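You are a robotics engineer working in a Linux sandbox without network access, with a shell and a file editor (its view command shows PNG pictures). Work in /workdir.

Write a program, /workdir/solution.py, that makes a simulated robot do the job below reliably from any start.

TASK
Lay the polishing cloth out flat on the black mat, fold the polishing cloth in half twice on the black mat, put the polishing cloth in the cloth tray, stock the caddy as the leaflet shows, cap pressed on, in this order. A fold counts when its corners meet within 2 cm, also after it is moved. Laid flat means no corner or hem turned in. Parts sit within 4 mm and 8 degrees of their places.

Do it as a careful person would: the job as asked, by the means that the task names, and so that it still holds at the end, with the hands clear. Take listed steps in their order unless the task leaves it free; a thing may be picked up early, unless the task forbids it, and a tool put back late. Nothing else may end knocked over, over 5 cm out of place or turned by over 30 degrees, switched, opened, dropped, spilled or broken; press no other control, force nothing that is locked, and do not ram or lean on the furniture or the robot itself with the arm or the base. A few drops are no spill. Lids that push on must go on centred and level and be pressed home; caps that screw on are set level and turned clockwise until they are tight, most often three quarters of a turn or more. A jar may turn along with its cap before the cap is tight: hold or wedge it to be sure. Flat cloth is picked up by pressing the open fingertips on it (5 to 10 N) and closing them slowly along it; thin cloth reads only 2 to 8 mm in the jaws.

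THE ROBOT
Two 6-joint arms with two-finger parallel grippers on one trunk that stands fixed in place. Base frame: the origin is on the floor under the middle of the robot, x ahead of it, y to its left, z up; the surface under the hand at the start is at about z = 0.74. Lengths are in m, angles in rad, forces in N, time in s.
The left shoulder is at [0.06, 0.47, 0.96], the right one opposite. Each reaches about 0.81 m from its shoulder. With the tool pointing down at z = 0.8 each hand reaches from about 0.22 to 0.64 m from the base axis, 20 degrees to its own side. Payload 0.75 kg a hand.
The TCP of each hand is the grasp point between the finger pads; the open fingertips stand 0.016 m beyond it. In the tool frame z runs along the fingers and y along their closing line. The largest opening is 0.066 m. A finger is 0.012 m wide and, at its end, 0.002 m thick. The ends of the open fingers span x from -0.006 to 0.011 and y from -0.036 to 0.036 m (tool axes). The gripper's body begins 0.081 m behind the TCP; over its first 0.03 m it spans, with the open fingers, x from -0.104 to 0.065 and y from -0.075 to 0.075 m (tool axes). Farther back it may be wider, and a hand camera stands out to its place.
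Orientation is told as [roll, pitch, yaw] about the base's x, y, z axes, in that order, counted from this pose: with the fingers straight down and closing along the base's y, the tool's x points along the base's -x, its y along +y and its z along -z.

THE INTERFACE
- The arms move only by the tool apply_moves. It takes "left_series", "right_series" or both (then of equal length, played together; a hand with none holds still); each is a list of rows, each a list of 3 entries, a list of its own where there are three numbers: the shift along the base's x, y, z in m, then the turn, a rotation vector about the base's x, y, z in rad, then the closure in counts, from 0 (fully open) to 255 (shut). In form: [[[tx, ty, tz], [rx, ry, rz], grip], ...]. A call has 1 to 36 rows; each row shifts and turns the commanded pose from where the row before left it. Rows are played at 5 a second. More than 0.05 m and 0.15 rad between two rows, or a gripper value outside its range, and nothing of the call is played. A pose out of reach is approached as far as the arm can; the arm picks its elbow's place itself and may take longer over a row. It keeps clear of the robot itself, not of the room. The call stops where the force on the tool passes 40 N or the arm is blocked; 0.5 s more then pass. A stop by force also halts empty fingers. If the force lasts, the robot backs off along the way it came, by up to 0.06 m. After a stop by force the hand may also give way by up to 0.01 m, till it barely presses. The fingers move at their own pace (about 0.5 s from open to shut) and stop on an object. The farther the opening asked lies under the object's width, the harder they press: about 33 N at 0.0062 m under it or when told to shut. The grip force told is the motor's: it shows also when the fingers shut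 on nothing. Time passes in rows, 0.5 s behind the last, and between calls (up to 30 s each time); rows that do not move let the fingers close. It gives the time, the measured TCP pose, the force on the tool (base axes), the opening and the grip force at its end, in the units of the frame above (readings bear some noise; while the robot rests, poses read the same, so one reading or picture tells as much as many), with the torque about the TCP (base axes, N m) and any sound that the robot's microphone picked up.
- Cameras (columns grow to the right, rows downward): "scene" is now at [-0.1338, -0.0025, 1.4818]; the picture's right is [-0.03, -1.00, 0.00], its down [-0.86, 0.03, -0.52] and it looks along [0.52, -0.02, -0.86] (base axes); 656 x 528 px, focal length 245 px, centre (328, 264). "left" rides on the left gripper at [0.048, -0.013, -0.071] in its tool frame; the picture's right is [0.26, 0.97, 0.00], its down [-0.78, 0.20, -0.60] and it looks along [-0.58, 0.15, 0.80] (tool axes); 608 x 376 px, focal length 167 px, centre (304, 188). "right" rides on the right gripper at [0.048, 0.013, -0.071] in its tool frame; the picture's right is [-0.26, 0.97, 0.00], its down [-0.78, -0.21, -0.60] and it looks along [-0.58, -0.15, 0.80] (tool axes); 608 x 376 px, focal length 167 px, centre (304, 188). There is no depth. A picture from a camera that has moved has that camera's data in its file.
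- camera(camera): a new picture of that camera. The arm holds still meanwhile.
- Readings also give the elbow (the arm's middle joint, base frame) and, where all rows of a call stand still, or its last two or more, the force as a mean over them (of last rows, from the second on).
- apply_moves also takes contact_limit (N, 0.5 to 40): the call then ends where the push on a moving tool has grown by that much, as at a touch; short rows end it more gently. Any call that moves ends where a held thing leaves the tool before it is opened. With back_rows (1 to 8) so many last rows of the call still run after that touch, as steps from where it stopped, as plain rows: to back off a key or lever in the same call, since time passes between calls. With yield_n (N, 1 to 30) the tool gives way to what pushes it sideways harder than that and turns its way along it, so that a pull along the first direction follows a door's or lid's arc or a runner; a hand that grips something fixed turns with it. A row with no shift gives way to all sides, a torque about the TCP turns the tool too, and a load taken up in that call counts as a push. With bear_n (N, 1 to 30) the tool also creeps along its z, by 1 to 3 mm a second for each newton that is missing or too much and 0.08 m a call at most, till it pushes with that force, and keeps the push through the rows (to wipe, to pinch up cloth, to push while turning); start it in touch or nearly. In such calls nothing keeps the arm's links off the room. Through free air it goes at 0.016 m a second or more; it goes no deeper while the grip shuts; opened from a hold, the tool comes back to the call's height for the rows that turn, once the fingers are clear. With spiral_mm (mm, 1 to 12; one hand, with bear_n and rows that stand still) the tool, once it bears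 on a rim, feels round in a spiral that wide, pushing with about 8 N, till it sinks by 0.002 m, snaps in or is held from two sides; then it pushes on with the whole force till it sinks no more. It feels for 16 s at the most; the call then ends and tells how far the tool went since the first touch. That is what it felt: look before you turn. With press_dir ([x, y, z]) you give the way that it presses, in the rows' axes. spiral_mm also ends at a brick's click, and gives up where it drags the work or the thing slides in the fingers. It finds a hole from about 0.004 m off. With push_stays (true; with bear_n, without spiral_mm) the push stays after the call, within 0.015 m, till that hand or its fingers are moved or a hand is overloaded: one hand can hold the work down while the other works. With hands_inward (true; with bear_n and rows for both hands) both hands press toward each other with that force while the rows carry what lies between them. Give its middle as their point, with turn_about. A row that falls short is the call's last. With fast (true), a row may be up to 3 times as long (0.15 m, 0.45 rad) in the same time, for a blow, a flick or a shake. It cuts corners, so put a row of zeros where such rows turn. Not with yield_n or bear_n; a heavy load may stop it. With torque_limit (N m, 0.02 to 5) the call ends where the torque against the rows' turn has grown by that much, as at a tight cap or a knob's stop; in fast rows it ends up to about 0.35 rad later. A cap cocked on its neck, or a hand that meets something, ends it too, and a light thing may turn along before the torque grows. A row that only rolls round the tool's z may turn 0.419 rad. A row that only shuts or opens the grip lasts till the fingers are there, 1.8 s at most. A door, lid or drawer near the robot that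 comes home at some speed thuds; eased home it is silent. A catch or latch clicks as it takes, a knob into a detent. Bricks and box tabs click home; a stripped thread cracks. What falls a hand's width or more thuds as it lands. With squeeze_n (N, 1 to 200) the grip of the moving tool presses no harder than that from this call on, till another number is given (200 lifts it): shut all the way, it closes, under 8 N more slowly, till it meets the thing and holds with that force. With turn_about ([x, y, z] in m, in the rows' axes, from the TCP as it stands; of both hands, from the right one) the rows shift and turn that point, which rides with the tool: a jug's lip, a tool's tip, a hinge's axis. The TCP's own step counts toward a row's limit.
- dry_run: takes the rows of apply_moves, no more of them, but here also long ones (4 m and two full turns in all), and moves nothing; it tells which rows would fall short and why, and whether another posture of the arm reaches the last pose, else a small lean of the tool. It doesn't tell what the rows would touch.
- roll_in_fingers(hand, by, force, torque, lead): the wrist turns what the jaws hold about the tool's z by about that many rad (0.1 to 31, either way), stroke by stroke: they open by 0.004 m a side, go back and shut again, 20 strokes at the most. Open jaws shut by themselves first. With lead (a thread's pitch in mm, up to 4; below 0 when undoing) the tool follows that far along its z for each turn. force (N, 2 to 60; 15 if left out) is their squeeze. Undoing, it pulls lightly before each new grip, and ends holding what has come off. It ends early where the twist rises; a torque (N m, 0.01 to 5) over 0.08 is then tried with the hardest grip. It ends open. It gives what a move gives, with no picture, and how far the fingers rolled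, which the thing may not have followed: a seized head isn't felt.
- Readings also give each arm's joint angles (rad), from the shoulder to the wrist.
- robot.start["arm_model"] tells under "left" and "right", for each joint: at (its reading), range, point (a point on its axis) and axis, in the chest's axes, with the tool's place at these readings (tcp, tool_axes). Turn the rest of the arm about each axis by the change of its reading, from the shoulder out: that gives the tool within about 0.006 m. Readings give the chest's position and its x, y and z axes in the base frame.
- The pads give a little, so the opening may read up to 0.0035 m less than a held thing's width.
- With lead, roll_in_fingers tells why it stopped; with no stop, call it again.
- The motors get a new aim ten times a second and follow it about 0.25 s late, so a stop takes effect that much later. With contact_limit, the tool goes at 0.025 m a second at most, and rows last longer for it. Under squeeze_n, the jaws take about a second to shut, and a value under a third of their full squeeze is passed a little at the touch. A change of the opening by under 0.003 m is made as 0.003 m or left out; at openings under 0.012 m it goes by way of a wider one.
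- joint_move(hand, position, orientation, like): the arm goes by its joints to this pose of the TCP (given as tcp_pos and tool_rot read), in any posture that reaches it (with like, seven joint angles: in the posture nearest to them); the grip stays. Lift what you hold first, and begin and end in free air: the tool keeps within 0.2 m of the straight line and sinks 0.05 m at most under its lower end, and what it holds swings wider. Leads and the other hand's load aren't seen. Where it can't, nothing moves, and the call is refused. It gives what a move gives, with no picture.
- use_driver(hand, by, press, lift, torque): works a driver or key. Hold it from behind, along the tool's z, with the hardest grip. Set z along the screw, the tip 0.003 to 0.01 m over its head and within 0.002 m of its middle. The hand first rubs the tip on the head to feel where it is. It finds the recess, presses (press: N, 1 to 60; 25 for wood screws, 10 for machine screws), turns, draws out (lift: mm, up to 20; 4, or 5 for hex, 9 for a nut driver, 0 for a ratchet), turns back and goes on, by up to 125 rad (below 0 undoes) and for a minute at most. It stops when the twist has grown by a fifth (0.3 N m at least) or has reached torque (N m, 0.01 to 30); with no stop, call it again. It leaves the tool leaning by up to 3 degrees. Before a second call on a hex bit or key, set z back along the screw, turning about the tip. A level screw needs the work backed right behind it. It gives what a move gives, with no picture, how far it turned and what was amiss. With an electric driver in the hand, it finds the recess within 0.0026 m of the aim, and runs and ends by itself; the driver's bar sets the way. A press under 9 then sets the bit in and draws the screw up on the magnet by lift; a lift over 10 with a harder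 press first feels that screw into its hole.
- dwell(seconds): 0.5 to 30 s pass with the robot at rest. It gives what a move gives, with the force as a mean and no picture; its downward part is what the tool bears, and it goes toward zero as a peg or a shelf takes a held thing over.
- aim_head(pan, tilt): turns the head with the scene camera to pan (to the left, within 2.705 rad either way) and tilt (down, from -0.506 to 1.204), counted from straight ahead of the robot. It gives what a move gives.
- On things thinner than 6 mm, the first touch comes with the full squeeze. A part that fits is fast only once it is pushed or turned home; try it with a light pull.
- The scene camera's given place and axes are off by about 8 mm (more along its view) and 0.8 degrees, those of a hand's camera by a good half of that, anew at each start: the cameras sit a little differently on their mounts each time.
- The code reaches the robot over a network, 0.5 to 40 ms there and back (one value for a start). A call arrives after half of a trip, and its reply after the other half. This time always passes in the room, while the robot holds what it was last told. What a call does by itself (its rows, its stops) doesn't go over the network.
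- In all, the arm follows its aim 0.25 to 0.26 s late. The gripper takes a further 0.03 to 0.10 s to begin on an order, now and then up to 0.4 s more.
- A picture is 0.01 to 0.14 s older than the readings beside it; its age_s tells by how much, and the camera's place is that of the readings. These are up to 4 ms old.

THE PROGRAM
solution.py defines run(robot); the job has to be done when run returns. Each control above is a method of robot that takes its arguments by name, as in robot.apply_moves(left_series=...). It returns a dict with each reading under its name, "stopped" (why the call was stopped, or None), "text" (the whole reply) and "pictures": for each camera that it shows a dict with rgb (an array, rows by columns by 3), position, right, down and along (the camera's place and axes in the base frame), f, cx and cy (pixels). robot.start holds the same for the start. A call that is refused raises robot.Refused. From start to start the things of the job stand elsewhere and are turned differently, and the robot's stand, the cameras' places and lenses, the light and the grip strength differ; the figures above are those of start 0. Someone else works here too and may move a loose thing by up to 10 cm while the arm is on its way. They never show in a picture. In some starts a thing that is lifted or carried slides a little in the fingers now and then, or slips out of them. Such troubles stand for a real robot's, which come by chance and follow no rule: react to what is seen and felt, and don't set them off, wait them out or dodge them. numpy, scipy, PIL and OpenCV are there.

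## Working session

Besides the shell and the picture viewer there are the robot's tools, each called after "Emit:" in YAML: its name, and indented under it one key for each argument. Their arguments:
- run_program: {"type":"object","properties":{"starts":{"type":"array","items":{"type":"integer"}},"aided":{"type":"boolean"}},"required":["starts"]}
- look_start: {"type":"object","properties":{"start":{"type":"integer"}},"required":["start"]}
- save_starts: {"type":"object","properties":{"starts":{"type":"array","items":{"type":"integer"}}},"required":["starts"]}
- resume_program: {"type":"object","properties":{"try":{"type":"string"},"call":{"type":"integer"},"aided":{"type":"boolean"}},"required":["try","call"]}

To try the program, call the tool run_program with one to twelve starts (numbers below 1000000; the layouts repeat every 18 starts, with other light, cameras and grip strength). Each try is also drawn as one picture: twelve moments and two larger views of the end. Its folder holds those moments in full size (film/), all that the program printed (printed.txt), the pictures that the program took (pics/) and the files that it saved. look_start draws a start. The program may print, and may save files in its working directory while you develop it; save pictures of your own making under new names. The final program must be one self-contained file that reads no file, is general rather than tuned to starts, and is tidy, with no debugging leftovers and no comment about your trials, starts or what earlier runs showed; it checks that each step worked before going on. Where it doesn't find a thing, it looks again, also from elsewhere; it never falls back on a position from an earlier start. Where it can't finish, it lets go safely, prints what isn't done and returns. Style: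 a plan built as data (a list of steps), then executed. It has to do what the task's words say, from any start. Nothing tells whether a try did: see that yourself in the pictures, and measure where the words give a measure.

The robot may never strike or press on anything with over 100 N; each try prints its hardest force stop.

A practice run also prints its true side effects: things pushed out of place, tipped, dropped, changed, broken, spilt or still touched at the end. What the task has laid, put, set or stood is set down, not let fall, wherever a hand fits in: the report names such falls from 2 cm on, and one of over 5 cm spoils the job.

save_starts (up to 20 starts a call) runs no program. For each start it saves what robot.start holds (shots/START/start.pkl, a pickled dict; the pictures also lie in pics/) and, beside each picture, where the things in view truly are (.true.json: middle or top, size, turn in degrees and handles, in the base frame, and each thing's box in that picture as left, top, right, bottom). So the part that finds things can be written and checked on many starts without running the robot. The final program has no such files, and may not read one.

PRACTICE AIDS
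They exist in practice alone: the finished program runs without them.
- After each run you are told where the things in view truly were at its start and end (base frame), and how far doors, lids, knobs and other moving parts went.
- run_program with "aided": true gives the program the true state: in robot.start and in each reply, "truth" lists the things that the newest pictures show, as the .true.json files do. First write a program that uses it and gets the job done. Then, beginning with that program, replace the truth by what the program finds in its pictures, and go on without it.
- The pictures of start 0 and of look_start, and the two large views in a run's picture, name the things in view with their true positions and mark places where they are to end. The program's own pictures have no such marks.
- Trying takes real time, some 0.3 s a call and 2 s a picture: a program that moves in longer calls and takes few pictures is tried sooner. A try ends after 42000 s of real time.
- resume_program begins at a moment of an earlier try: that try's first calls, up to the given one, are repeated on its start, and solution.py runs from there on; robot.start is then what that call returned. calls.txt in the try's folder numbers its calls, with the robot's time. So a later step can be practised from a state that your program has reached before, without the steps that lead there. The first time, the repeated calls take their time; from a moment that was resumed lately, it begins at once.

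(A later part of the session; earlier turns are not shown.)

```bash
cd /workdir && ls dev/src && wc -l dev/src/*.py && ls -d runs/* 2>/dev/null | tail -5; ls
```

```text
00_base.py
10_arm.py
20_calib.py
25_survey.py
30_see.py
40_cloth.py
45_fold.py
50_things.py
55_plan.py
60_stock.py
65_caddy.py
70_run.py
    85 dev/src/00_base.py
   342 dev/src/10_arm.py
   206 dev/src/20_calib.py
   114 dev/src/25_survey.py
   151 dev/src/30_see.py
   328 dev/src/40_cloth.py
   432 dev/src/45_fold.py
   279 dev/src/50_things.py
   135 dev/src/55_plan.py
   317 dev/src/60_stock.py
    91 dev/src/65_caddy.py
    74 dev/src/70_run.py
  2554 total
runs/178_start695
runs/178_start696
runs/178_start699
runs/178_start700
runs/178_start703
dev
pics
runs
shots
solution.py
start0
v
```

```bash
cd /workdir && cat dev/src/60_stock.py
```

```text
# ---------------------------------------------------------------- stocking the caddy

# Where the hands look for a thing that the head does not see.
LOOKOUTS = (("right", 0.58, -0.42), ("right", 0.42, -0.52), ("right", 0.42, -0.12), ("left", 0.48, 0.08),
            ("left", 0.52, 0.33), ("right", 0.72, -0.42))
CAP_FORCES = 12.0, 21.0, 30.0


def floor_at(job, point):
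    tray, yaw = job.tray
    if np.abs((point - tray) @ rot_z(yaw))[:2].max() < TRAY_SIDE / 2 - 0.005:
        return TRAY_FLOOR
    return MAT_TOP if job.room.mat_margin(point) > 0 else TABLE


def spot_part(job, view, kind, near=None):
    """A loose part in a picture: anywhere on the table, or else near a place."""
    room = job.room

    def allowed(point):
        if near is not None:
            return apart(point, near) < 0.03
        return (room.near < point[0] < room.far and room.right < point[1] < room.left
                and apart(point, view.place) < 1.8 * (view.place[2] - TABLE)
                and box_gaps(point[None], *job.leaflet)[0] > 0
                and all(apart(point, job.caddy.seat(done).foot) > 0.03 for done in job.stocked))

    return find_part(view, kind, lambda point: floor_at(job, point), allowed)


def look_at(job, arm, point, yaw, height=CLEAR_HEIGHT):
    """A picture of a point, taken between the open fingers with their tips at this height."""
    arm.grip = 0
    for lean in np.arange(0.0, 0.9, 0.1):
        axes = turn(lean * np.cross(heading(arm.outward(point)), UP)) @ tool_axes(yaw)
        ray = axes @ [-0.25, 0.0, 1.0]
        camera = point + ray * (height + (axes @ (arm.mount[0] - FINGERTIP))[2] - point[2]) / ray[2]
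        pose = camera - axes @ arm.mount[0], axes
        if arm.strain(pose) < 1.2:
            return job.look_from(arm, pose)
    raise Failed(f"a place is out of the {arm.name} arm's reach")


def take_stock(job):
    """Finds the tray, the leaflet, the loose parts and roughly the caddy in the head's picture."""
    view = job.overview()
    job.find_tray(view)
    job.leaflet = find_leaflet(view, job.room)
    loose = {kind: spot_part(job, view, kind) for kind in KINDS if kind not in job.stocked}
    job.parts = {kind: part for kind, part in loose.items() if part}
    return rough_caddy(view, job.room)


def lookout_views(job, hands=HANDS):
    """Pictures of the table from the hands, taken one by one as they are asked for."""
    for hand, x, y in LOOKOUTS:
        if hand in hands:
            arm, point = job.rig.arms[hand], np.array([x, y, TABLE])
            yield look_at(job, arm, point, arm.outward(point), TABLE + 0.2)


def measure_caddy(job, rough, kind):
    """Measures the caddy with the left hand's camera, a part's well best, and gives the picture."""
    arm = job.rig.left
    elsewhere = (rough_caddy(view, job.room) for view in lookout_views(job, ["left"]))
    for guess in filter(None, itertools.chain([rough, job.caddy], elsewhere)):
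        outward = arm.outward(guess.middle)
        for spin in (0.0, 0.6, -0.6):
            yaw = outward + wrap(2 * (guess.yaw + np.pi / 2 - outward)) / 2 + spin
            view = look_at(job, arm, guess.middle + WELL_RIM * UP, yaw)
            caddy, score = fit_caddy(view, guess, job.stocked, BOTTLE if kind is CAP else kind)
            probe_caddy(job, view, caddy, score)  # DBG
            if score > 0.45:
                job.caddy = caddy
                job.parts.update({done: caddy.seat(done) for done in job.stocked})
                return view
    raise Failed("the caddy is not in view")


def is_seated(job, kind):
    view = measure_caddy(job, take_stock(job), kind)
    seat = job.caddy.seat(kind)
    seen = find_part(view, kind, lambda _: seat.foot[2], lambda point: apart(point, seat.foot) < 0.02, False)
    probe_seat(job, view, seat, seen)  # DBG
    return seen is not None and apart(seen.foot, seat.foot) < 0.0045


def search(job, kind):
    for view in lookout_views(job):
        if part := spot_part(job, view, kind):
            return part
    raise Failed(f"the {kind.name} is not in view")


def reversed_part(part):
    return Part(part.kind, part.at(part.kind.height), -part.axis)


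def find_open_end(job, cap):
    """Looks at a lying cap from both ends, and gives it with its foot at the open one."""
    arm, evidence = job.rig.left, 0.0
    for way in (-1, 1):
        yaw = arm.outward(cap.foot)
        axes = tool_axes(yaw + 0.75 * wrap(bearing(-way * cap.axis) - yaw))
        middle = cap.at(CAP.height / 2)
        view = job.look_from(arm, arm.within_reach(at_height(middle + 0.05 * way * cap.axis, TABLE + 0.045), axes))
        seen = spot_part(job, view, CAP, middle)
        if seen is None or seen.upright:
            raise Failed("the cap is not where it was")
        cap = seen if seen.axis @ cap.axis > 0 else reversed_part(seen)
        evidence += hollowness(view, cap)
        probe_cap(job, view, cap, evidence)  # DBG
    if abs(evidence) < 0.12:
        raise Failed("the cap's open end is not in view")
    return cap if evidence > 0 else reversed_part(cap)


def pick(job, move):
    """Looks at the part from just above, grips it, and gives its place in the tool's frame;
    None where it needs a new plan."""
    rig, arm, part = job.rig, move.arm, move.part
    kind, grip = part.kind, part.at(part.kind.grip_height)
    top = part.at(kind.height)[2] if part.upright else grip[2] + kind.radius
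    arm.grip = closure(opening_for(kind))
    view = job.look_from(arm, raised(move.pick, min(top, grip[2] + 0.04) + 0.03))
    seen = spot_part(job, view, kind, grip)
    probe_seen(job, view, kind, seen)  # DBG
    if seen is None:
        raise Failed(f"the {kind.name} is not where it was")
    job.parts[kind] = seen = reversed_part(seen) if kind is CAP and seen.axis @ part.axis < -0.5 else seen
    if apart(seen.at(kind.grip_height), grip) > 0.008 or seen.axis @ part.axis < np.cos(0.2):
        return None
    axes = turn(np.cross(part.axis, seen.axis)) @ move.pick[1]
    pose = seen.at(kind.grip_height) - axes @ GRIP_POINT, axes
    if rig.follow({arm: [(pose[0] + 0.015 * UP, axes), pose]}, 0.012):
        raise Failed("a hand struck something")
    rig.settle({arm: pose}, 0.001, 3)
    rig.stand({arm: [255] * 8}, squeeze_n=kind.squeeze)
    place, axes = arm.pose
    axis = seen.axis @ axes
    by_ends = abs(axis[1]) > 0.7
    if not 0.7 < arm.width / (kind.height if by_ends else 2 * kind.radius) < 1.15:
        let_go(rig, arm)
        raise Failed(f"the {kind.name} is not in the fingers")
    axis = unit(axis * ([0, 1, 0] if by_ends else [1, 0, 1]))
    return Part(kind, (seen.at(kind.grip_height) - place) @ axes * [1, 0, 1] - kind.grip_height * axis, axis)


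def pose_for(held, goal, axes):
    """The tool's pose near `axes` that puts the held part at the goal."""
    if goal.upright:
        axes = turn(np.cross(axes @ held.axis, UP)) @ axes
    height = 0.0 if goal.upright else held.kind.grip_height
    return goal.at(height) - axes @ held.at(height), axes


class Slipped(Failed):
    """A part has left the fingers."""


def haul(rig, arm, poses, pace):
    """Moves a gripped part through the poses."""
    width = arm.width
    stopped = rig.follow({arm: poses}, pace)
    if arm.width < 0.6 * width or "left the tool" in (stopped or ""):
        raise Slipped("a part slipped out of the fingers")
    if stopped:
        raise Failed("a hand struck something")


def let_go(rig, arm):
    rig.stand({arm: [closure(min(OPENING, arm.width + 0.012))] * 3})
    rig.follow({arm: [(arm.place + 0.03 * UP, arm.pose[1])]}, 0.015)


def set_down(job, arm, held, pose):
    haul(job.rig, arm, [(pose[0] + 0.008 * UP, pose[1])], 0.015)
    haul(job.rig, arm, [(pose[0] - 0.001 * UP, pose[1])], 0.004)
    probe_held(job, arm, held, 'down')  # DBG


def hover(rig, arm, pose, height):
    above = pose[0] + height * UP, pose[1]
    haul(rig, arm, [above], 0.012)
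    rig.settle({arm: above}, 0.0005, 4)


def insert(job, arm, held, pose):
    """Lowers a part into its well, feeling round for it where the rim is in the way."""
    rig, depth = job.rig, entry_depth(held.kind)
    hover(rig, arm, pose, depth + 0.004)
    probe_held(job, arm, held, 'above', True)  # DBG
    haul(rig, arm, [(pose[0] + (depth - 0.009) * UP, pose[1])], 0.004)
    if (arm.place - pose[0])[2] > depth - 0.003:
        note('SPIRAL', mm(arm.place - pose[0] - depth * UP))  # DBG
        rig.stand({arm: [arm.grip] * 10}, bear_n=4, spiral_mm=5, press_dir=[0, 0, -1])
    haul(rig, arm, [(at_height(arm.place, pose[0][2] - 0.001), pose[1])], 0.006)
    probe_held(job, arm, held, 'in', True)  # DBG
    if (arm.place - pose[0])[2] > depth / 2:
        raise Failed(f"the {held.kind.name} does not go into its well")


def press_home(rig, arm, offset, snaps):
    """Presses harder and harder; tells whether more than so many snaps have been heard."""
    for force in CAP_FORCES:
        rig.press([arm], force, offset)
        if rig.snaps > snaps:
            break
    rig.ease([arm])
    return rig.snaps > snaps


def put_cap_on(job, arm, held, pose):
    rig, snaps = job.rig, job.rig.snaps
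    hover(rig, arm, pose, entry_depth(CAP) + 0.004)
    probe_held(job, arm, held, 'above', True)  # DBG
    haul(rig, arm, [(pose[0] - 0.002 * UP, pose[1])], 0.005)
    if (arm.place - pose[0])[2] > 0.011 and rig.snaps == snaps:
        raise Failed("the cap does not go over the nozzle")
    job.cap_pressed = press_home(rig, arm, GRIP_POINT, snaps)


def press_loose_cap(job):
    """Presses a cap that sits loose on the bottle with the shut fingertips."""
    arm, top = job.rig.left, job.caddy.seat(CAP).at(CAP.height)
    arm.grip = 255
    pose = arm.within_reach(top + 0.006 * UP, tool_axes(arm.outward(top)))
    job.approach(arm, pose)
    job.rig.settle({arm: pose})
    press_home(job.rig, arm, FINGERTIP, job.rig.snaps)
    job.cap_pressed = True


def bring(job, move, finish):
    """Carries a part along its planned way, and back where it cannot be left at the end. Tells whether it moved."""
    rig, arm = job.rig, move.arm
    held = pick(job, move)
    if held is None:
        return False
    level = move.route[0][0][2]
    try:
        haul(rig, arm, [(at_height(arm.place, level), arm.pose[1])], 0.015)
        haul(rig, arm, move.route[1:], 0.025)
        finish(job, arm, held, pose_for(held, move.goal, move.place[1]))
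    except Slipped:
        raise
    except Failed:
        rig.ease([arm])
        haul(rig, arm, [(at_height(arm.place, level), arm.pose[1])], 0.015)
        nearest = int(np.argmin([apart(place, arm.place) for place, _ in move.route]))
        haul(rig, arm, move.route[nearest::-1], 0.025)
        set_down(job, arm, held, pose_for(held, move.part, move.pick[1]))
        raise
    finally:
        let_go(rig, arm)
    job.parts[held.kind] = move.goal
    return True


def next_move(job, kind):
    """The way into the caddy where the left hand can take it, or else to the mat between the arms."""
    rig, part = job.rig, job.parts[kind]
    if kind is CAP and not part.upright and any(apart(part.foot, goal.foot) < 0.04 and abs(part.axis @ goal.axis) > 0.9
                                                for goal in relay_goals(job, kind, True)):
        job.parts[kind] = part = find_open_end(job, part)
        if move := plan_move(job, rig.left, part, [job.caddy.seat(kind)], entry_depth(kind)):
            return move, put_cap_on
    if kind is not CAP and part.upright:
        if move := plan_move(job, rig.left, part, [job.caddy.seat(kind)], entry_depth(kind)):
            return move, insert
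    arms = sorted(rig.arms.values(), key=lambda arm: apart(arm.shoulder, part.foot))
    for lying, arm in itertools.product((True,) if kind is CAP else (False, True), arms):
        if move := plan_move(job, arm, part, relay_goals(job, kind, lying)):
            return move, set_down
    raise Failed(f"no hand can take the {kind.name} where it is")


def stock(job, kind):
    """Puts one part in its place, and looks that it sits there."""
    for attempt in range(8):
        try:
            if is_seated(job, kind):
                if kind is not CAP or job.cap_pressed:
                    job.stocked.append(kind)
                    return
                press_loose_cap(job)
                continue
            if kind not in job.parts or attempt % 3 == 2:
                job.parts[kind] = search(job, kind)
            for _ in range(5):
                move, finish = next_move(job, kind)
                if bring(job, move, finish) and finish is not set_down:
                    break
        except Failed as trouble:
            print(f"Looking again for the {kind.name}: {trouble}.")
    raise Failed(f"the {kind.name} is not in its place")


def right_blower(job):
    """The rubber bulb may cling to its well at a slant; lifted a little and let go, it stands up."""
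    rig, arm = job.rig, job.rig.left
    for _ in range(4):
        view = measure_caddy(job, None, BLOWER)
        seat = job.caddy.seat(BLOWER)
        note('nozzle', mm(nozzle_offset(view, seat)))  # DBG
        if nozzle_offset(view, seat) < 0.004:
            return
        grips = sum(grips_on(arm, seat, Clutter(job, BLOWER), OPENING).values(), [])
        if not grips:
            break
        _, pose = min(grips, key=first_item)
        job.approach(arm, pose)
        rig.settle({arm: pose})
        rig.stand({arm: [255] * 8}, squeeze_n=BLOWER.squeeze)
        hover(rig, arm, pose, 0.002)
        let_go(rig, arm)
    raise Failed("the dust blower leans in its well")
```

```bash
cd /workdir && cat dev/src/55_plan.py && cat dev/x69.py
```

```text
# ---------------------------------------------------------------- planning a part's way

GRIP_POINT = np.array([0.003, 0.0, 0.009])
PLATFORM = np.array([-1.0, -1.0, 0.0]), np.array([0.19, 1.0, 0.86])
LEAN_STEP = np.pi / 18
RELAY_SPOTS = (0.40, 0.03), (0.37, 0.0), (0.38, -0.05), (0.32, 0.04)


def box_gaps(points, low, high):
    return np.linalg.norm(np.maximum(np.maximum(low - points, points - high), 0.0), axis=1)


class Clutter:
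    """What a hand and its load have to keep clear of."""

    def __init__(self, job, load):
        self.job = job
        self.parts = [part for kind, part in job.parts.items() if kind is not load]
        self.wells = job.caddy.wells()

    def gap(self, balls):
        job, (middles, radii) = self.job, balls
        tray, yaw = job.tray
        half = np.array([TRAY_SIDE / 2, TRAY_SIDE / 2, TRAY_RIM - TRAY_FLOOR])
        gaps = [middles[:, 2] - TABLE - 0.1 * radii, middles[:, 1] - job.room.right - 0.25 * radii,
                box_gaps((middles - tray) @ rot_z(yaw), -half, half) - 0.003,
                box_gaps(middles, *PLATFORM), box_gaps(middles, *job.leaflet) - 0.01]
        gaps += [part.gaps(middles) - 0.004 for part in self.parts] + [well.gaps(middles) for well in self.wells]
        return float((np.min(gaps, 0) - radii).min())


def opening_for(kind):
    return min(OPENING, 2 * kind.radius + 0.02)


def raised(pose, height):
    """The pose with the grip point at this height."""
    return pose[0] + (height - (pose[0] + pose[1] @ GRIP_POINT)[2]) * UP, pose[1]


def grip_axes(part):
    """The tool's axes for gripping a part, each with a key that is alike where the part sits alike in the jaws,
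    and with a cost where the jaws have to turn it or hold it by its ends."""
    if part.upright:
        ways = [(yaw, 9, 0.0) for yaw in np.linspace(0, 2 * np.pi, 24, endpoint=False)]
    else:
        ways = [(bearing(part.axis) + pitch * LEAN_STEP + skew, pitch, 10 * abs(skew))
                for pitch in (0, 18) for skew in (-0.5, -0.25, 0.0, 0.25, 0.5)]
        ways += [(bearing(part.axis) + side * np.pi / 2, None, 1.0) for side in (-1, 1) if part.kind is CAP]
    for (yaw, pitch, cost), lean in itertools.product(ways, range(-6, 7)):
        yield "ends" if pitch is None else (lean - pitch) % 36, tool_axes(yaw, lean * LEAN_STEP), cost


def grips_on(arm, part, clutter, opening):
    """The reachable, free poses on a part with their costs, best first, under the keys of `grip_axes`."""
    found = {}
    for key, axes, cost in grip_axes(part):
        pose = part.at(part.kind.grip_height) - axes @ GRIP_POINT, axes
        cost += arm.strain(pose) + arm.strain(raised(pose, CLEAR_HEIGHT))
        if np.isfinite(cost):
            middles, radii = arm.balls(arm.inverse(*pose), opening)
            gap = clutter.gap((middles, radii))
            palm = slice(2 * len(FINGER_BALLS), None)
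            if gap > 0 and (part.gaps(middles[palm]) > radii[palm]).all():
                room = clutter.gap((middles[palm], radii[palm]))
                cost += 2 * (1 + axes[2, 2]) + max(0.0, 1 - room / 0.02) + max(0.0, 1 - gap / 0.008)
                found.setdefault(key, []).append((cost, pose))
    return {key: sorted(poses, key=first_item)[:8] for key, poses in found.items()}


@dataclass
class Move:
    """A part's way: where it is and goes, the tool's poses there, and its poses in between."""
    arm: Arm
    part: Part
    goal: Part
    pick: tuple
    place: tuple
    route: list

    def is_free(self, clutter):
        middles, radii = self.part.balls()
        load, poses = (middles - self.pick[0]) @ self.pick[1], []
        for a, b in zip(self.route, self.route[1:]):
            poses += [blend(a, b, share) for share in np.linspace(0, 1, int(steps_between(a, b, 0.015)) + 2)]
        if clutter.gap((np.concatenate([place + load @ axes.T for place, axes in poses]),
                        np.tile(0.7 * radii + 0.005, len(poses)))) < 0.002:
            return False
        path = [self.arm.inverse(*pose) for pose in poses]
        if any(joints is None or joints[2] < 0.4 for joints in path) or np.abs(np.diff(path, axis=0)).max() > 0.25:
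            return False
        return all(clutter.gap(self.arm.balls(joints, 2 * self.part.kind.radius)) > 0.002 for joints in path)


def routes_between(start, end):
    """The straight way from pose to pose, and ways that leave or arrive by a sidestep; each with its cost."""
    yield 0.0, [start, end]
    for (near, far), aside in itertools.product(((start, end), (end, start)), (0.0, 0.8, -0.8, 1.5, -1.5)):
        step = near[0] + 0.09 * heading(bearing(far[0] - near[0]) + aside), near[1]
        yield 0.1 + 0.2 * abs(aside), [start, step, end]


def plan_move(job, arm, part, goals, depth=0.0):
    """The easiest low way for an arm to bring a part to one of the goals, entering it by `depth`; or None."""
    kind, clutter = part.kind, Clutter(job, part.kind)
    picks, pairs, options = grips_on(arm, part, clutter, opening_for(kind)), [], []
    for goal in goals if picks else ():
        places = grips_on(arm, goal, clutter, 2 * kind.radius + 0.01)
        for key in picks.keys() & places.keys():
            alike = [(first + second + 0.15 * np.linalg.norm(turn_vector(place[1] @ pick[1].T)), goal, pick, place)
                     for first, pick in picks[key] for second, place in places[key]]
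            pairs += sorted(alike, key=first_item)[:6:2]
    pairs.sort(key=first_item)
    for (cost, goal, pick, place), rise in itertools.product(pairs[:15], (0.0, 0.025, 0.06, 0.095)):
        height = rise + max(part.at(kind.grip_height)[2] + 0.035, goal.at(kind.grip_height)[2] + depth + 0.014)
        options += [(cost + 15 * rise + detour, Move(arm, part, goal, pick, place, route))
                    for detour, route in routes_between(raised(pick, height), raised(place, height))]
    return next((move for _, move in sorted(options, key=first_item) if move.is_free(clutter)), None)


def relay_goals(job, kind, lying):
    """Places on the mat, between the arms, where the left hand can take a part well."""
    things = Clutter(job, kind)
    spots = [spot for spot in (np.array([x, y, MAT_TOP]) for x, y in RELAY_SPOTS)
             if all(thing.gaps(spot[None])[0] > 0.06 for thing in things.parts + things.wells)]
    if lying:
        return [Part.resting(kind, spot, MAT_TOP, job.rig.left.outward(spot) + side * np.pi / 2)
                for spot in spots[:1] for side in (-1, 1)]
    return [Part.resting(kind, spot, MAT_TOP) for spot in spots[:2]]


def entry_depth(kind):
    return BOTTLE.height - CAP_SEAT if kind is CAP else WELL_RIM - WELL_FLOOR


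# stocking only; each tall part is tipped out of the jaws once
RNG = [None]; DROPS = {}
_bring = bring
def bring(job, move, finish):
    kind = move.part.kind
    DROPS[kind.name] = DROPS.get(kind.name, int(RNG[0].integers(1, 3))) - 1
    if DROPS[kind.name] or kind is CAP: return _bring(job, move, finish)
    rig, arm = job.rig, move.arm
    held = pick(job, move)
    if held is None: DROPS[kind.name] = 1; return False
    haul(rig, arm, [(arm.place + 0.02 * UP, arm.pose[1])], 0.015)
    for _ in range(10):
        try: rig.follow({arm: [(arm.place - 0.012 * UP, turn(0.6 * heading(RNG[0].uniform(0, 6.3))) @ arm.pose[1])]}); break
        except Failed: pass
    rig.open_to([arm], OPENING); let_go(rig, arm); rig.call('dwell', seconds=2.0); job.overview()
    t = TRUTH[kind.name]; say('DROP', kind.name[-4:], mm(t['centre'][:2]), t['tilt'], '@%d' % NCALL[0])
    raise Failed('x')
def main(robot):
    V = variant(); RNG[0] = np.random.default_rng(V + SEED); say('V%d' % V)
    try:
        job = JOB[0] = Job(Spy(robot)); undone = execute(job, PLAN[:1] + PLAN[9:]); clear_hands(job); seated(job); say(undone)
    finally: print(' | '.join(l for l in LINE if not l.startswith(('BT', 'SPIRAL'))))
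SEED = 0
```

```bash
cd /workdir && cat dev/src/50_things.py
```

```text
# ---------------------------------------------------------------- the caddy and its parts

def is_blue(c):
    return (c[..., 2] > 1.22 * c[..., 1]) & (c[..., 2] > 1.8 * c[..., 0]) & (c[..., 2] > 28)


def is_red(c):
    return (c[..., 1] < 0.42 * c[..., 0]) & (c[..., 0] > 24)


def is_amber(c):
    return (c[..., 1] > 0.34 * c[..., 0]) & (c[..., 1] < 0.72 * c[..., 0]) & (c[..., 2] < 0.62 * c[..., 1])


def is_brown(c):
    return is_amber(c) & (c[..., 0] > 24) & (c[..., 0] < 128)


def is_orange(c):
    return is_amber(c) & (c[..., 0] > 80)


def is_dark(c):
    return c.max(-1) < 70


@dataclass(frozen=True)
class Kind:
    """A round thing: rows of height, radius and the colour up to the next row; the rows of
    the mark that it is found by; and where and how hard it is gripped."""
    name: str
    profile: tuple
    mark: slice = None
    grip_height: float = 0.0
    squeeze: float = 0.0

    @property
    def height(self):
        return self.profile[-1][0]

    @property
    def radius(self):
        return max(row[1] for row in self.profile)

    def slices(self, step):
        """Heights and radii at even steps."""
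        heights = np.linspace(0.0, self.height, int(self.height / step) + 2)
        return heights, np.interp(heights, *list(zip(*self.profile))[:2])


BOTTLE = Kind("dropper bottle", ((0.0, 0.015, is_brown), (0.016, 0.015, is_pale), (0.047, 0.015, is_brown),
                                 (0.053, 0.0145, is_brown), (0.059, 0.008, is_brown), (0.062, 0.007, is_pale),
                                 (0.080, 0.002, is_pale)), slice(2, 6), 0.042, 12.0)
BLOWER = Kind("dust blower", ((0.0, 0.012, is_blue), (0.008, 0.0195, is_blue), (0.020, 0.0225, is_blue),
                              (0.034, 0.023, is_blue), (0.053, 0.0205, is_blue), (0.065, 0.0135, is_blue),
                              (0.070, 0.007, is_blue), (0.071, 0.0045, is_dark), (0.115, 0.002, is_dark)),
              slice(0, 7), 0.033, 12.0)
TUBE = Kind("swab tube", ((0.0, 0.0105, is_pale), (0.069, 0.0105, is_pale), (0.070, 0.0115, is_orange),
                          (0.081, 0.0115, is_orange)), slice(2, 4), 0.066, 12.0)
CAP = Kind("dropper cap", ((0.0, 0.01, is_red), (0.024, 0.0095, is_red)), slice(0, 2), 0.012, FULL_SQUEEZE)
KINDS = BOTTLE, CAP, BLOWER, TUBE
CAP_SEAT = 0.062
CADDY_SIDES = np.array([0.161, 0.071])
CADDY_PLATE = 0.010
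WELL_FLOOR = 0.012
WELL_RIM = 0.032
WELL_WALL = 0.0035
# Place along the caddy and inner radius.
WELLS = {BOTTLE: (-0.0528, 0.0165), BLOWER: (0.0045, 0.0247), TUBE: (0.0587, 0.0117)}
ROUND = np.array([heading(a) for a in np.linspace(0, 2 * np.pi, 24, endpoint=False)])


@dataclass
class Part:
    """A round thing's place: the middle of its foot, and the way to its top."""
    kind: Kind
    foot: np.ndarray
    axis: np.ndarray

    @classmethod
    def resting(cls, kind, middle, floor, yaw=None):
        """Standing, or lying toward `yaw`, with its mark's middle above `middle`."""
        if yaw is None:
            return cls(kind, at_height(middle, floor), UP)
        height = np.mean([row[0] for row in kind.profile[kind.mark]])
        return cls(kind, at_height(middle, floor + kind.radius) - height * heading(yaw), heading(yaw))

    @property
    def upright(self):
        return self.axis[2] > 0.9

    def at(self, height):
        return self.foot + np.multiply.outer(height, self.axis)

    def spokes(self):
        first = unit(np.cross(self.axis, [1.0, 0.0, 0.0] if self.upright else UP))
        return ROUND @ np.array([first, np.cross(self.axis, first), self.axis])

    def mark_points(self):
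        return np.concatenate([self.at(h) + r * self.spokes() for h, r, _ in self.kind.profile[self.kind.mark]])

    def balls(self):
        heights, radii = self.kind.slices(0.01)
        return self.at(np.clip(heights, radii / 2, self.kind.height - radii / 2)), radii

    def gaps(self, points):
        """How far the points lie from the part."""
        heights, radii = self.kind.slices(0.004)
        along = (points - self.foot) @ self.axis
        out = np.linalg.norm(points - self.at(along), axis=1)
        return np.hypot(along[:, None] - heights, np.maximum(out[:, None] - radii, 0.0)).min(1)

    def likeness(self, view):
        """The share of its visible skin that has the right colour in the picture."""
        rows = self.kind.profile + ((self.kind.height, 0.0, None),)
        spokes, hits, weights = self.spokes(), [], []
        for (h0, r0, colour), (h1, r1, _) in zip(rows, rows[1:]):
            normals = (h1 - h0) * spokes + (r0 - r1) * self.axis
            for share in (0.2, 0.5, 0.8):
                h, r = h0 + share * (h1 - h0), r0 + share * (r1 - r0)
                points = self.at(h) + r * spokes
                facing = normals @ unit(view.place - self.at(h))
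                shown = facing > 0.3 * np.linalg.norm(normals[0])
                hits.append(colour(view.colours(points[shown])))
                weights.append(r * facing[shown])
        return float(np.concatenate(hits) @ np.concatenate(weights) / max(np.concatenate(weights).sum(), 1e-12))


def hollowness(view, cap):
    """Above zero where the cap's foot shows a dark hole, below zero where its top does."""
    way = np.sign(cap.axis @ (view.place - cap.at(CAP.height / 2)))
    end = cap.at(CAP.height * (way > 0))
    middle, ring = (np.median(view.colours(end + radius * cap.spokes())[:, 0]) for radius in (0.002, 0.008))
    return -way * np.log((ring + 3) / (middle + 3))


def nozzle_offset(view, blower):
    """How far the dark root of the blower's nozzle lies from its place on the blue bulb."""
    shifts = np.array([(x, y, 0.0) for x, y in itertools.product(np.arange(-0.014, 0.0145, 0.001), repeat=2)])
    rings = blower.at(0.071) + shifts[:, None, None] + np.multiply.outer([0.002, 0.0035, 0.006, 0.007], ROUND)
    return np.linalg.norm(shifts[np.argmax(is_blue(view.colours(rings)).mean(2) @ [-1, -1, 1, 1])])


def mark_reach(view, blob, colour):
    """How far a coloured blob reaches in the picture toward all sides, finer than a pixel."""
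    tint = view.balanced @ ([0.0, -1.1, 1.0] if colour is is_blue else [1.0, -1.25, 0.0])
    near = cv2.dilate(blob.astype(np.uint8), np.ones((5, 5))) > 0
    pixels = (np.argwhere(near)[:, None, ::-1] + np.mgrid[-1:2, -1:2].reshape(2, -1).T / 3).reshape(-1, 2)
    core = np.argwhere(ndimage.binary_erosion(blob))[:, ::-1]
    return (np.r_[pixels[sample(tint, pixels) > 0.3 * np.median(tint[blob])], core] @ ROUND[:, :2].T).max(0)


def fit_mark(view, reach, placed, guess):
    """Varies the numbers that `placed` turns into a part till its mark covers the blob."""
    def miss(numbers):
        model = (view.pixels(placed(numbers[1:]).mark_points()) @ ROUND[:, :2].T).max(0)
        return np.r_[model + numbers[0] - reach, numbers[0] + 0.5]
    fit = least_squares(miss, np.r_[0.0, guess], loss="cauchy", f_scale=0.7, x_scale="jac", max_nfev=30)
    return placed(fit.x[1:]), float(np.median(np.abs(fit.fun)))


def fits_to(view, reach, kind, floor, middle, yaw):
    """Parts whose mark covers a blob. A lying body may hide half of its mark, and then tells its way better."""
    yield fit_mark(view, reach, lambda n: Part.resting(kind, n, floor, *n[2:]),
                   middle[:2] if yaw is None else np.r_[middle[:2], yaw])
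    if yaw is not None and kind is not CAP:
        yaws = yaw + np.linspace(-0.35, 0.35, 15)
        likeness = np.array([Part.resting(kind, middle, floor, way).likeness(view) for way in yaws])
        yaw = yaws[likeness > likeness.max() - 0.05].mean()
        yield fit_mark(view, reach, lambda n: Part.resting(kind, n, floor, yaw), middle[:2])


def find_part(view, kind, floor_at, allowed, may_lie=True):
    """The likeliest part of a kind in a picture, standing or lying at an allowed place, or None."""
    mark = kind.profile[kind.mark]
    colour, height, best = mark[0][2], np.mean([row[0] for row in mark]), (0.55, None)
    for blob in blobs(colour(view.balanced), 5)[:25]:
        pixel, guesses = np.argwhere(blob).mean(0)[::-1], []
        for yaw in [None, *np.arange(0.0, 6.2 * may_lie, np.pi / 6)]:
            floor = floor_at(view.on_level(pixel, TABLE + height))
            middle = view.on_level(pixel, floor + (height if yaw is None else kind.radius))
            if allowed(middle):
                part = Part.resting(kind, middle, floor, yaw)
                area = cv2.contourArea(cv2.convexHull(view.pixels(part.mark_points()).astype(np.float32)))
                if 0.2 < blob.sum() / area < 1.7:
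                    guesses.append((part.likeness(view) + 0.1 * part.upright, floor, middle, yaw))
        for _, *guess in sorted(guesses, key=first_item, reverse=True)[:7 if kind is CAP else 2]:
            for part, miss in fits_to(view, mark_reach(view, blob, colour), kind, *guess):
                miss *= np.linalg.norm(part.foot - view.place) / view.f
                as_usual = part.upright != (kind is CAP and may_lie)
                best = max(best, (part.likeness(view) + 0.15 * as_usual - miss / 0.008, part), key=first_item)
    return best[1]


@dataclass
class Caddy:
    """The middle of the caddy's underside, and the way from the bottle's well to the tube's."""
    middle: np.ndarray
    yaw: float

    def seat(self, kind):
        """A part in its place."""
        if kind is CAP:
            return Part(CAP, self.seat(BOTTLE).at(CAP_SEAT), UP)
        return Part(kind, self.middle + WELLS[kind][0] * heading(self.yaw) + WELL_FLOOR * UP, UP)

    def wells(self):
        return [Part(Kind("well", ((0.0, inner + WELL_WALL), (WELL_RIM, inner + WELL_WALL))),
                     self.middle + along * heading(self.yaw), UP) for along, inner in WELLS.values()]


def caddy_edges():
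    """The plate's outline and the wells' inner rims: points, ways to the bright side, and whose they are."""
    edges = [(np.r_[(way / 2 + s * np.cross(UP, way))[:2] * CADDY_SIDES, CADDY_PLATE], -way, "plate")
             for way in quarters(0.0) for s in np.linspace(-0.45, 0.45, 12)]
    edges += [([along, 0.0, WELL_RIM] + inner * way, way, kind.name)
              for kind, (along, inner) in WELLS.items() for way in ROUND]
    return [np.array(column) for column in zip(*edges)]


def fit_caddy(view, rough, stocked, wanted):
    """The caddy near a rough place, and how well its edges show. The rim of the wanted part's well counts most."""
    light = np.log(view.balanced[..., 0] + 8.0)
    points, ways, owners = caddy_edges()

    def in_sight(pose):
        caddy = Caddy(at_height(pose, rough.middle[2]), pose[2])
        ends = caddy.middle + points @ rot_z(caddy.yaw).T
        rays = np.linspace(ends, (ends + view.place) / 2, 16).reshape(-1, 3)
        gaps = np.min([caddy.seat(kind).gaps(rays) for kind in stocked] + [np.ones(len(rays))], 0)
        return (gaps.reshape(16, -1).min(0) > 0.002) & view.shows(view.pixels(ends))

    def best_near(pose, steps, counts, reach, weights):
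        offsets = [step * np.arange(-n, n + 1) for step, n in zip(steps, counts)]
        poses = pose + np.array(list(itertools.product(*offsets)))
        turns = np.array([rot_z(yaw).T for yaw in poses[:, 2]])
        origins = np.c_[poses[:, :2], np.full(len(poses), rough.middle[2])][:, None]
        bright, dim = (sample(light, view.pixels(origins + (points + side * reach * ways) @ turns)) for side in (1, -1))
        scores = np.tanh((bright - dim) / 0.4) @ weights / max(weights.sum(), 1)
        return scores.max(), poses[scores.argmax()]

    fits = []
    for yaw in (rough.yaw, rough.yaw + np.pi):
        pose = np.r_[rough.middle[:2], yaw]
        for step, count, reach in ((0.004, 6, 0.004), (0.0015, 3, 0.002), (0.0005, 3, 0.0015)):
            score, pose = best_near(pose, (step, step, 15 * step), (count,) * 3, reach, in_sight(pose))
        caddy = Caddy(at_height(pose, rough.middle[2]), pose[2])
        fits.append((score + 0.5 * (BOTTLE in stocked) * caddy.seat(BOTTLE).likeness(view), score, pose))
    _, score, pose = max(fits, key=first_item)
    _, pose = best_near(pose, (0.00025, 0.00025, 0.0), (6, 6, 0), 0.0012,
                        in_sight(pose) * np.where(owners == wanted.name, 1.0, 0.2))
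    return Caddy(at_height(pose, rough.middle[2]), pose[2]), float(score)


def rough_caddy(view, room):
    """The caddy in the head's picture, whichever way round."""
    plan = table_plan(view, room, TABLE + 0.014, 0.002)
    white = is_pale(plan.balanced) | is_blue(plan.balanced)
    white = ndimage.binary_fill_holes(ndimage.binary_closing(white, iterations=3))
    best = (1.0, None)
    for part in blobs(ndimage.binary_opening(white & (plan.places[..., 1] < room.left), iterations=5), 1500):
        middle, yaw, sides = box_around(plan.outline(part))
        miss = np.abs(np.sort(sides)[::-1] - CADDY_SIDES - 0.008).max() / 0.045
        yaw += np.pi / 2 * (sides[1] > sides[0])
        on_mat = room.mat_margin(middle + np.outer([-0.07, 0.07], heading(yaw))).max() > 0
        best = min(best, (miss, Caddy(at_height(middle, TABLE + 0.001 * on_mat), yaw)), key=first_item)
    return best[1]


def find_leaflet(view, room):
    """The nearest corner and the far left corner of the room that the leaflet takes up."""
    plan = Plan(view, TABLE, (room.mat[0] + 0.15, room.right + 0.02), (room.far - 0.03, room.left), 0.003)
    for part in blobs(ndimage.binary_opening(is_pale(plan.balanced), iterations=3), 600):
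        places = plan.places[part]
        if places[:, 0].max() > room.far - 0.07 and np.ptp(places[:, 1]) > 0.2:
            return places.min(0), np.array([room.far, places[:, 1].max(), TABLE + 0.28])
    return np.array([room.far, room.right, TABLE]), np.array([room.far, room.left, TABLE + 0.28])
```

```bash
cd /workdir && cut -c1-200 runs/178_start690/printed.txt | head -90; echo ......; cut -c1-200 runs/178_start703/printed.txt | head -90
```

```text
Looking again for the dropper bottle: x.
Looking again for the dust blower: x.
Could not put the dust blower in the caddy: the dust blower is not in its place.
Looking again for the swab tube: x.
V3 | DROP ttle [339, -5] 90 @78 | DROP ower [490, -519] 90 @213 | FAIL@443 | DROP tube [595, -284] 88 @470 | END ttle[0, 0, 0]  cap[0, 0, 0] ower[-104, -836, -45] t90 tube[-2, 0, 0] | ['put the dust b
......
Looking again for the dropper bottle: x.
Looking again for the dropper cap: the cap is not where it was.
Looking again for the dust blower: x.
Looking again for the swab tube: a part slipped out of the fingers.
Looking again for the swab tube: the swab tube is not where it was.
   [call 447 stopped: stopped in row 1 (left hand): the force on the tool passed its limit at 42 N (the readings are from after the stop); the commanded pose is now the mea]
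Could not stand the dust blower upright: the dust blower leans in its well.
V2 | DROP ttle [344, -2] 90 @78 | DROP ower [454, 46] 90 @262 | nozzle 19 | nozzle 20 | nozzle 13 | nozzle 17 | FAIL@512 | END ttle[0, 1, 0]  cap[0, 1, 0] ower[-340, 138, 227] t101 tube[1, 0, 0] | ['s
```

```bash
cd /workdir && ls runs/178_start690/pics | grep png | sed -n 1,200p | tr '\n' ' ' ; echo; ls runs/178_start703/pics | grep png | tr '\n' ' '; cat dev/mont.py; sed -n 205,240p runs/178_start690/calls.txt | cut -c1-150
```

```text
000_left.png 000_right.png 000_scene.png 003_scene.png 006_left.png 007_right.png 011_left.png 012_right.png 015_left.png 016_right.png 020_left.png 021_right.png 025_left.png 026_right.png 029_left.png 030_right.png 034_left.png 035_right.png 039_left.png 040_right.png 042_scene.png 043_scene.png 048_left.png 054_right.png 075_left.png 093_scene.png 094_scene.png 099_left.png 104_left.png 123_left.png 145_scene.png 149_left.png 151_scene.png 155_left.png 161_right.png 165_right.png 183_left.png 188_left.png 194_left.png 214_scene.png 218_left.png 220_scene.png 224_left.png 230_right.png 245_scene.png 246_scene.png 250_left.png 255_right.png 261_right.png 267_right.png 272_right.png 278_right.png 281_scene.png 285_left.png 290_right.png 295_right.png 300_right.png 306_right.png 311_right.png 316_right.png 320_scene.png 324_left.png 329_right.png 335_right.png 340_right.png 346_right.png 351_right.png 354_scene.png 358_left.png 363_right.png 368_right.png 374_right.png 379_right.png 384_right.png 388_scene.png 392_left.png 397_right.png 401_right.png 407_right.png 412_right.png 417_right.png 422_right.png 426_scene.png 430_left.png 435_right.png 440_right.png 446_right.png 451_right.png 456_right.png 459_scene.png 463_left.png 468_right.png 473_right.png 479_right.png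 484_right.png 489_right.png 493_scene.png 497_left.png 502_right.png 516_scene.png 517_scene.png 521_left.png 526_right.png 544_left.png 563_scene.png 567_left.png 570_scene.png 
000_left.png 000_right.png 000_scene.png 003_scene.png 006_left.png 007_right.png 011_left.png 012_right.png 015_left.png 016_right.png 020_left.png 021_right.png 025_left.png 026_right.png 029_left.png 030_right.png 034_left.png 035_right.png 039_left.png 040_right.png 042_scene.png 043_scene.png 048_left.png 054_right.png 076_left.png 094_scene.png 095_scene.png 100_left.png 104_left.png 121_left.png 144_scene.png 148_left.png 150_scene.png 154_left.png 160_right.png 165_right.png 185_left.png 188_scene.png 192_left.png 196_left.png 214_left.png 219_left.png 225_left.png 248_scene.png 252_left.png 254_scene.png 258_left.png 263_right.png 282_left.png 297_scene.png 298_scene.png 302_left.png 306_left.png 311_left.png 317_left.png 323_left.png 329_left.png 332_scene.png 336_left.png 341_right.png 345_right.png 349_right.png 355_left.png 359_left.png 366_left.png 371_left.png 391_scene.png 395_left.png 397_scene.png 401_left.png 406_right.png 417_scene.png 421_left.png 426_right.png 429_scene.png 433_left.png 438_right.png 442_right.png 457_left.png 477_scene.png 481_left.png 485_left.png 503_left.png 523_left.png 543_left.png 562_scene.png import sys,cv2,numpy as np,glob
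cols=int(sys.argv[1]); ims=[]
for a in sys.argv[2:]:
    r,ns=a.split(':')
    for n in ns.split(','):
        f=glob.glob(f'/workdir/runs/{r}/pics/{int(n):03d}_*.png')[0]; im=cv2.resize(cv2.imread(f),(608,376)); cv2.putText(im,r[-3:]+' '+n,(4,16),0,.55,(0,0,255),2); ims.append(im)
while len(ims)%cols: ims.append(ims[0]*0)
cv2.imwrite('/workdir/v/a.png',np.vstack([np.hstack(ims[i:i+cols]) for i in range(0,len(ims),cols)]))
205 300.5 s apply_moves
206 302.2 s apply_moves
207 303.3 s apply_moves
208 304.4 s apply_moves
209 305.3 s apply_moves
210 307.9 s dwell
211 309.6 s apply_moves
212 314.5 s apply_moves
213 314.5 s camera
214 314.5 s camera
215 318.1 s apply_moves
216 319.1 s apply_moves
217 320.1 s dwell
218 320.1 s camera
219 323.7 s apply_moves
220 327.2 s apply_moves
221 329.1 s apply_moves
222 330.1 s dwell
223 330.1 s camera
224 332.2 s apply_moves
225 338.6 s apply_moves
226 340.3 s apply_moves
227 341.3 s dwell
228 341.3 s camera
229 343.2 s apply_moves
230 349.6 s apply_moves
231 351.5 s apply_moves
232 352.5 s dwell
233 352.5 s camera
234 354.6 s apply_moves
235 360.7 s apply_moves
236 362.4 s apply_moves
237 363.5 s dwell
238 363.5 s camera
239 365.5 s apply_moves
240 371.6 s apply_moves
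```

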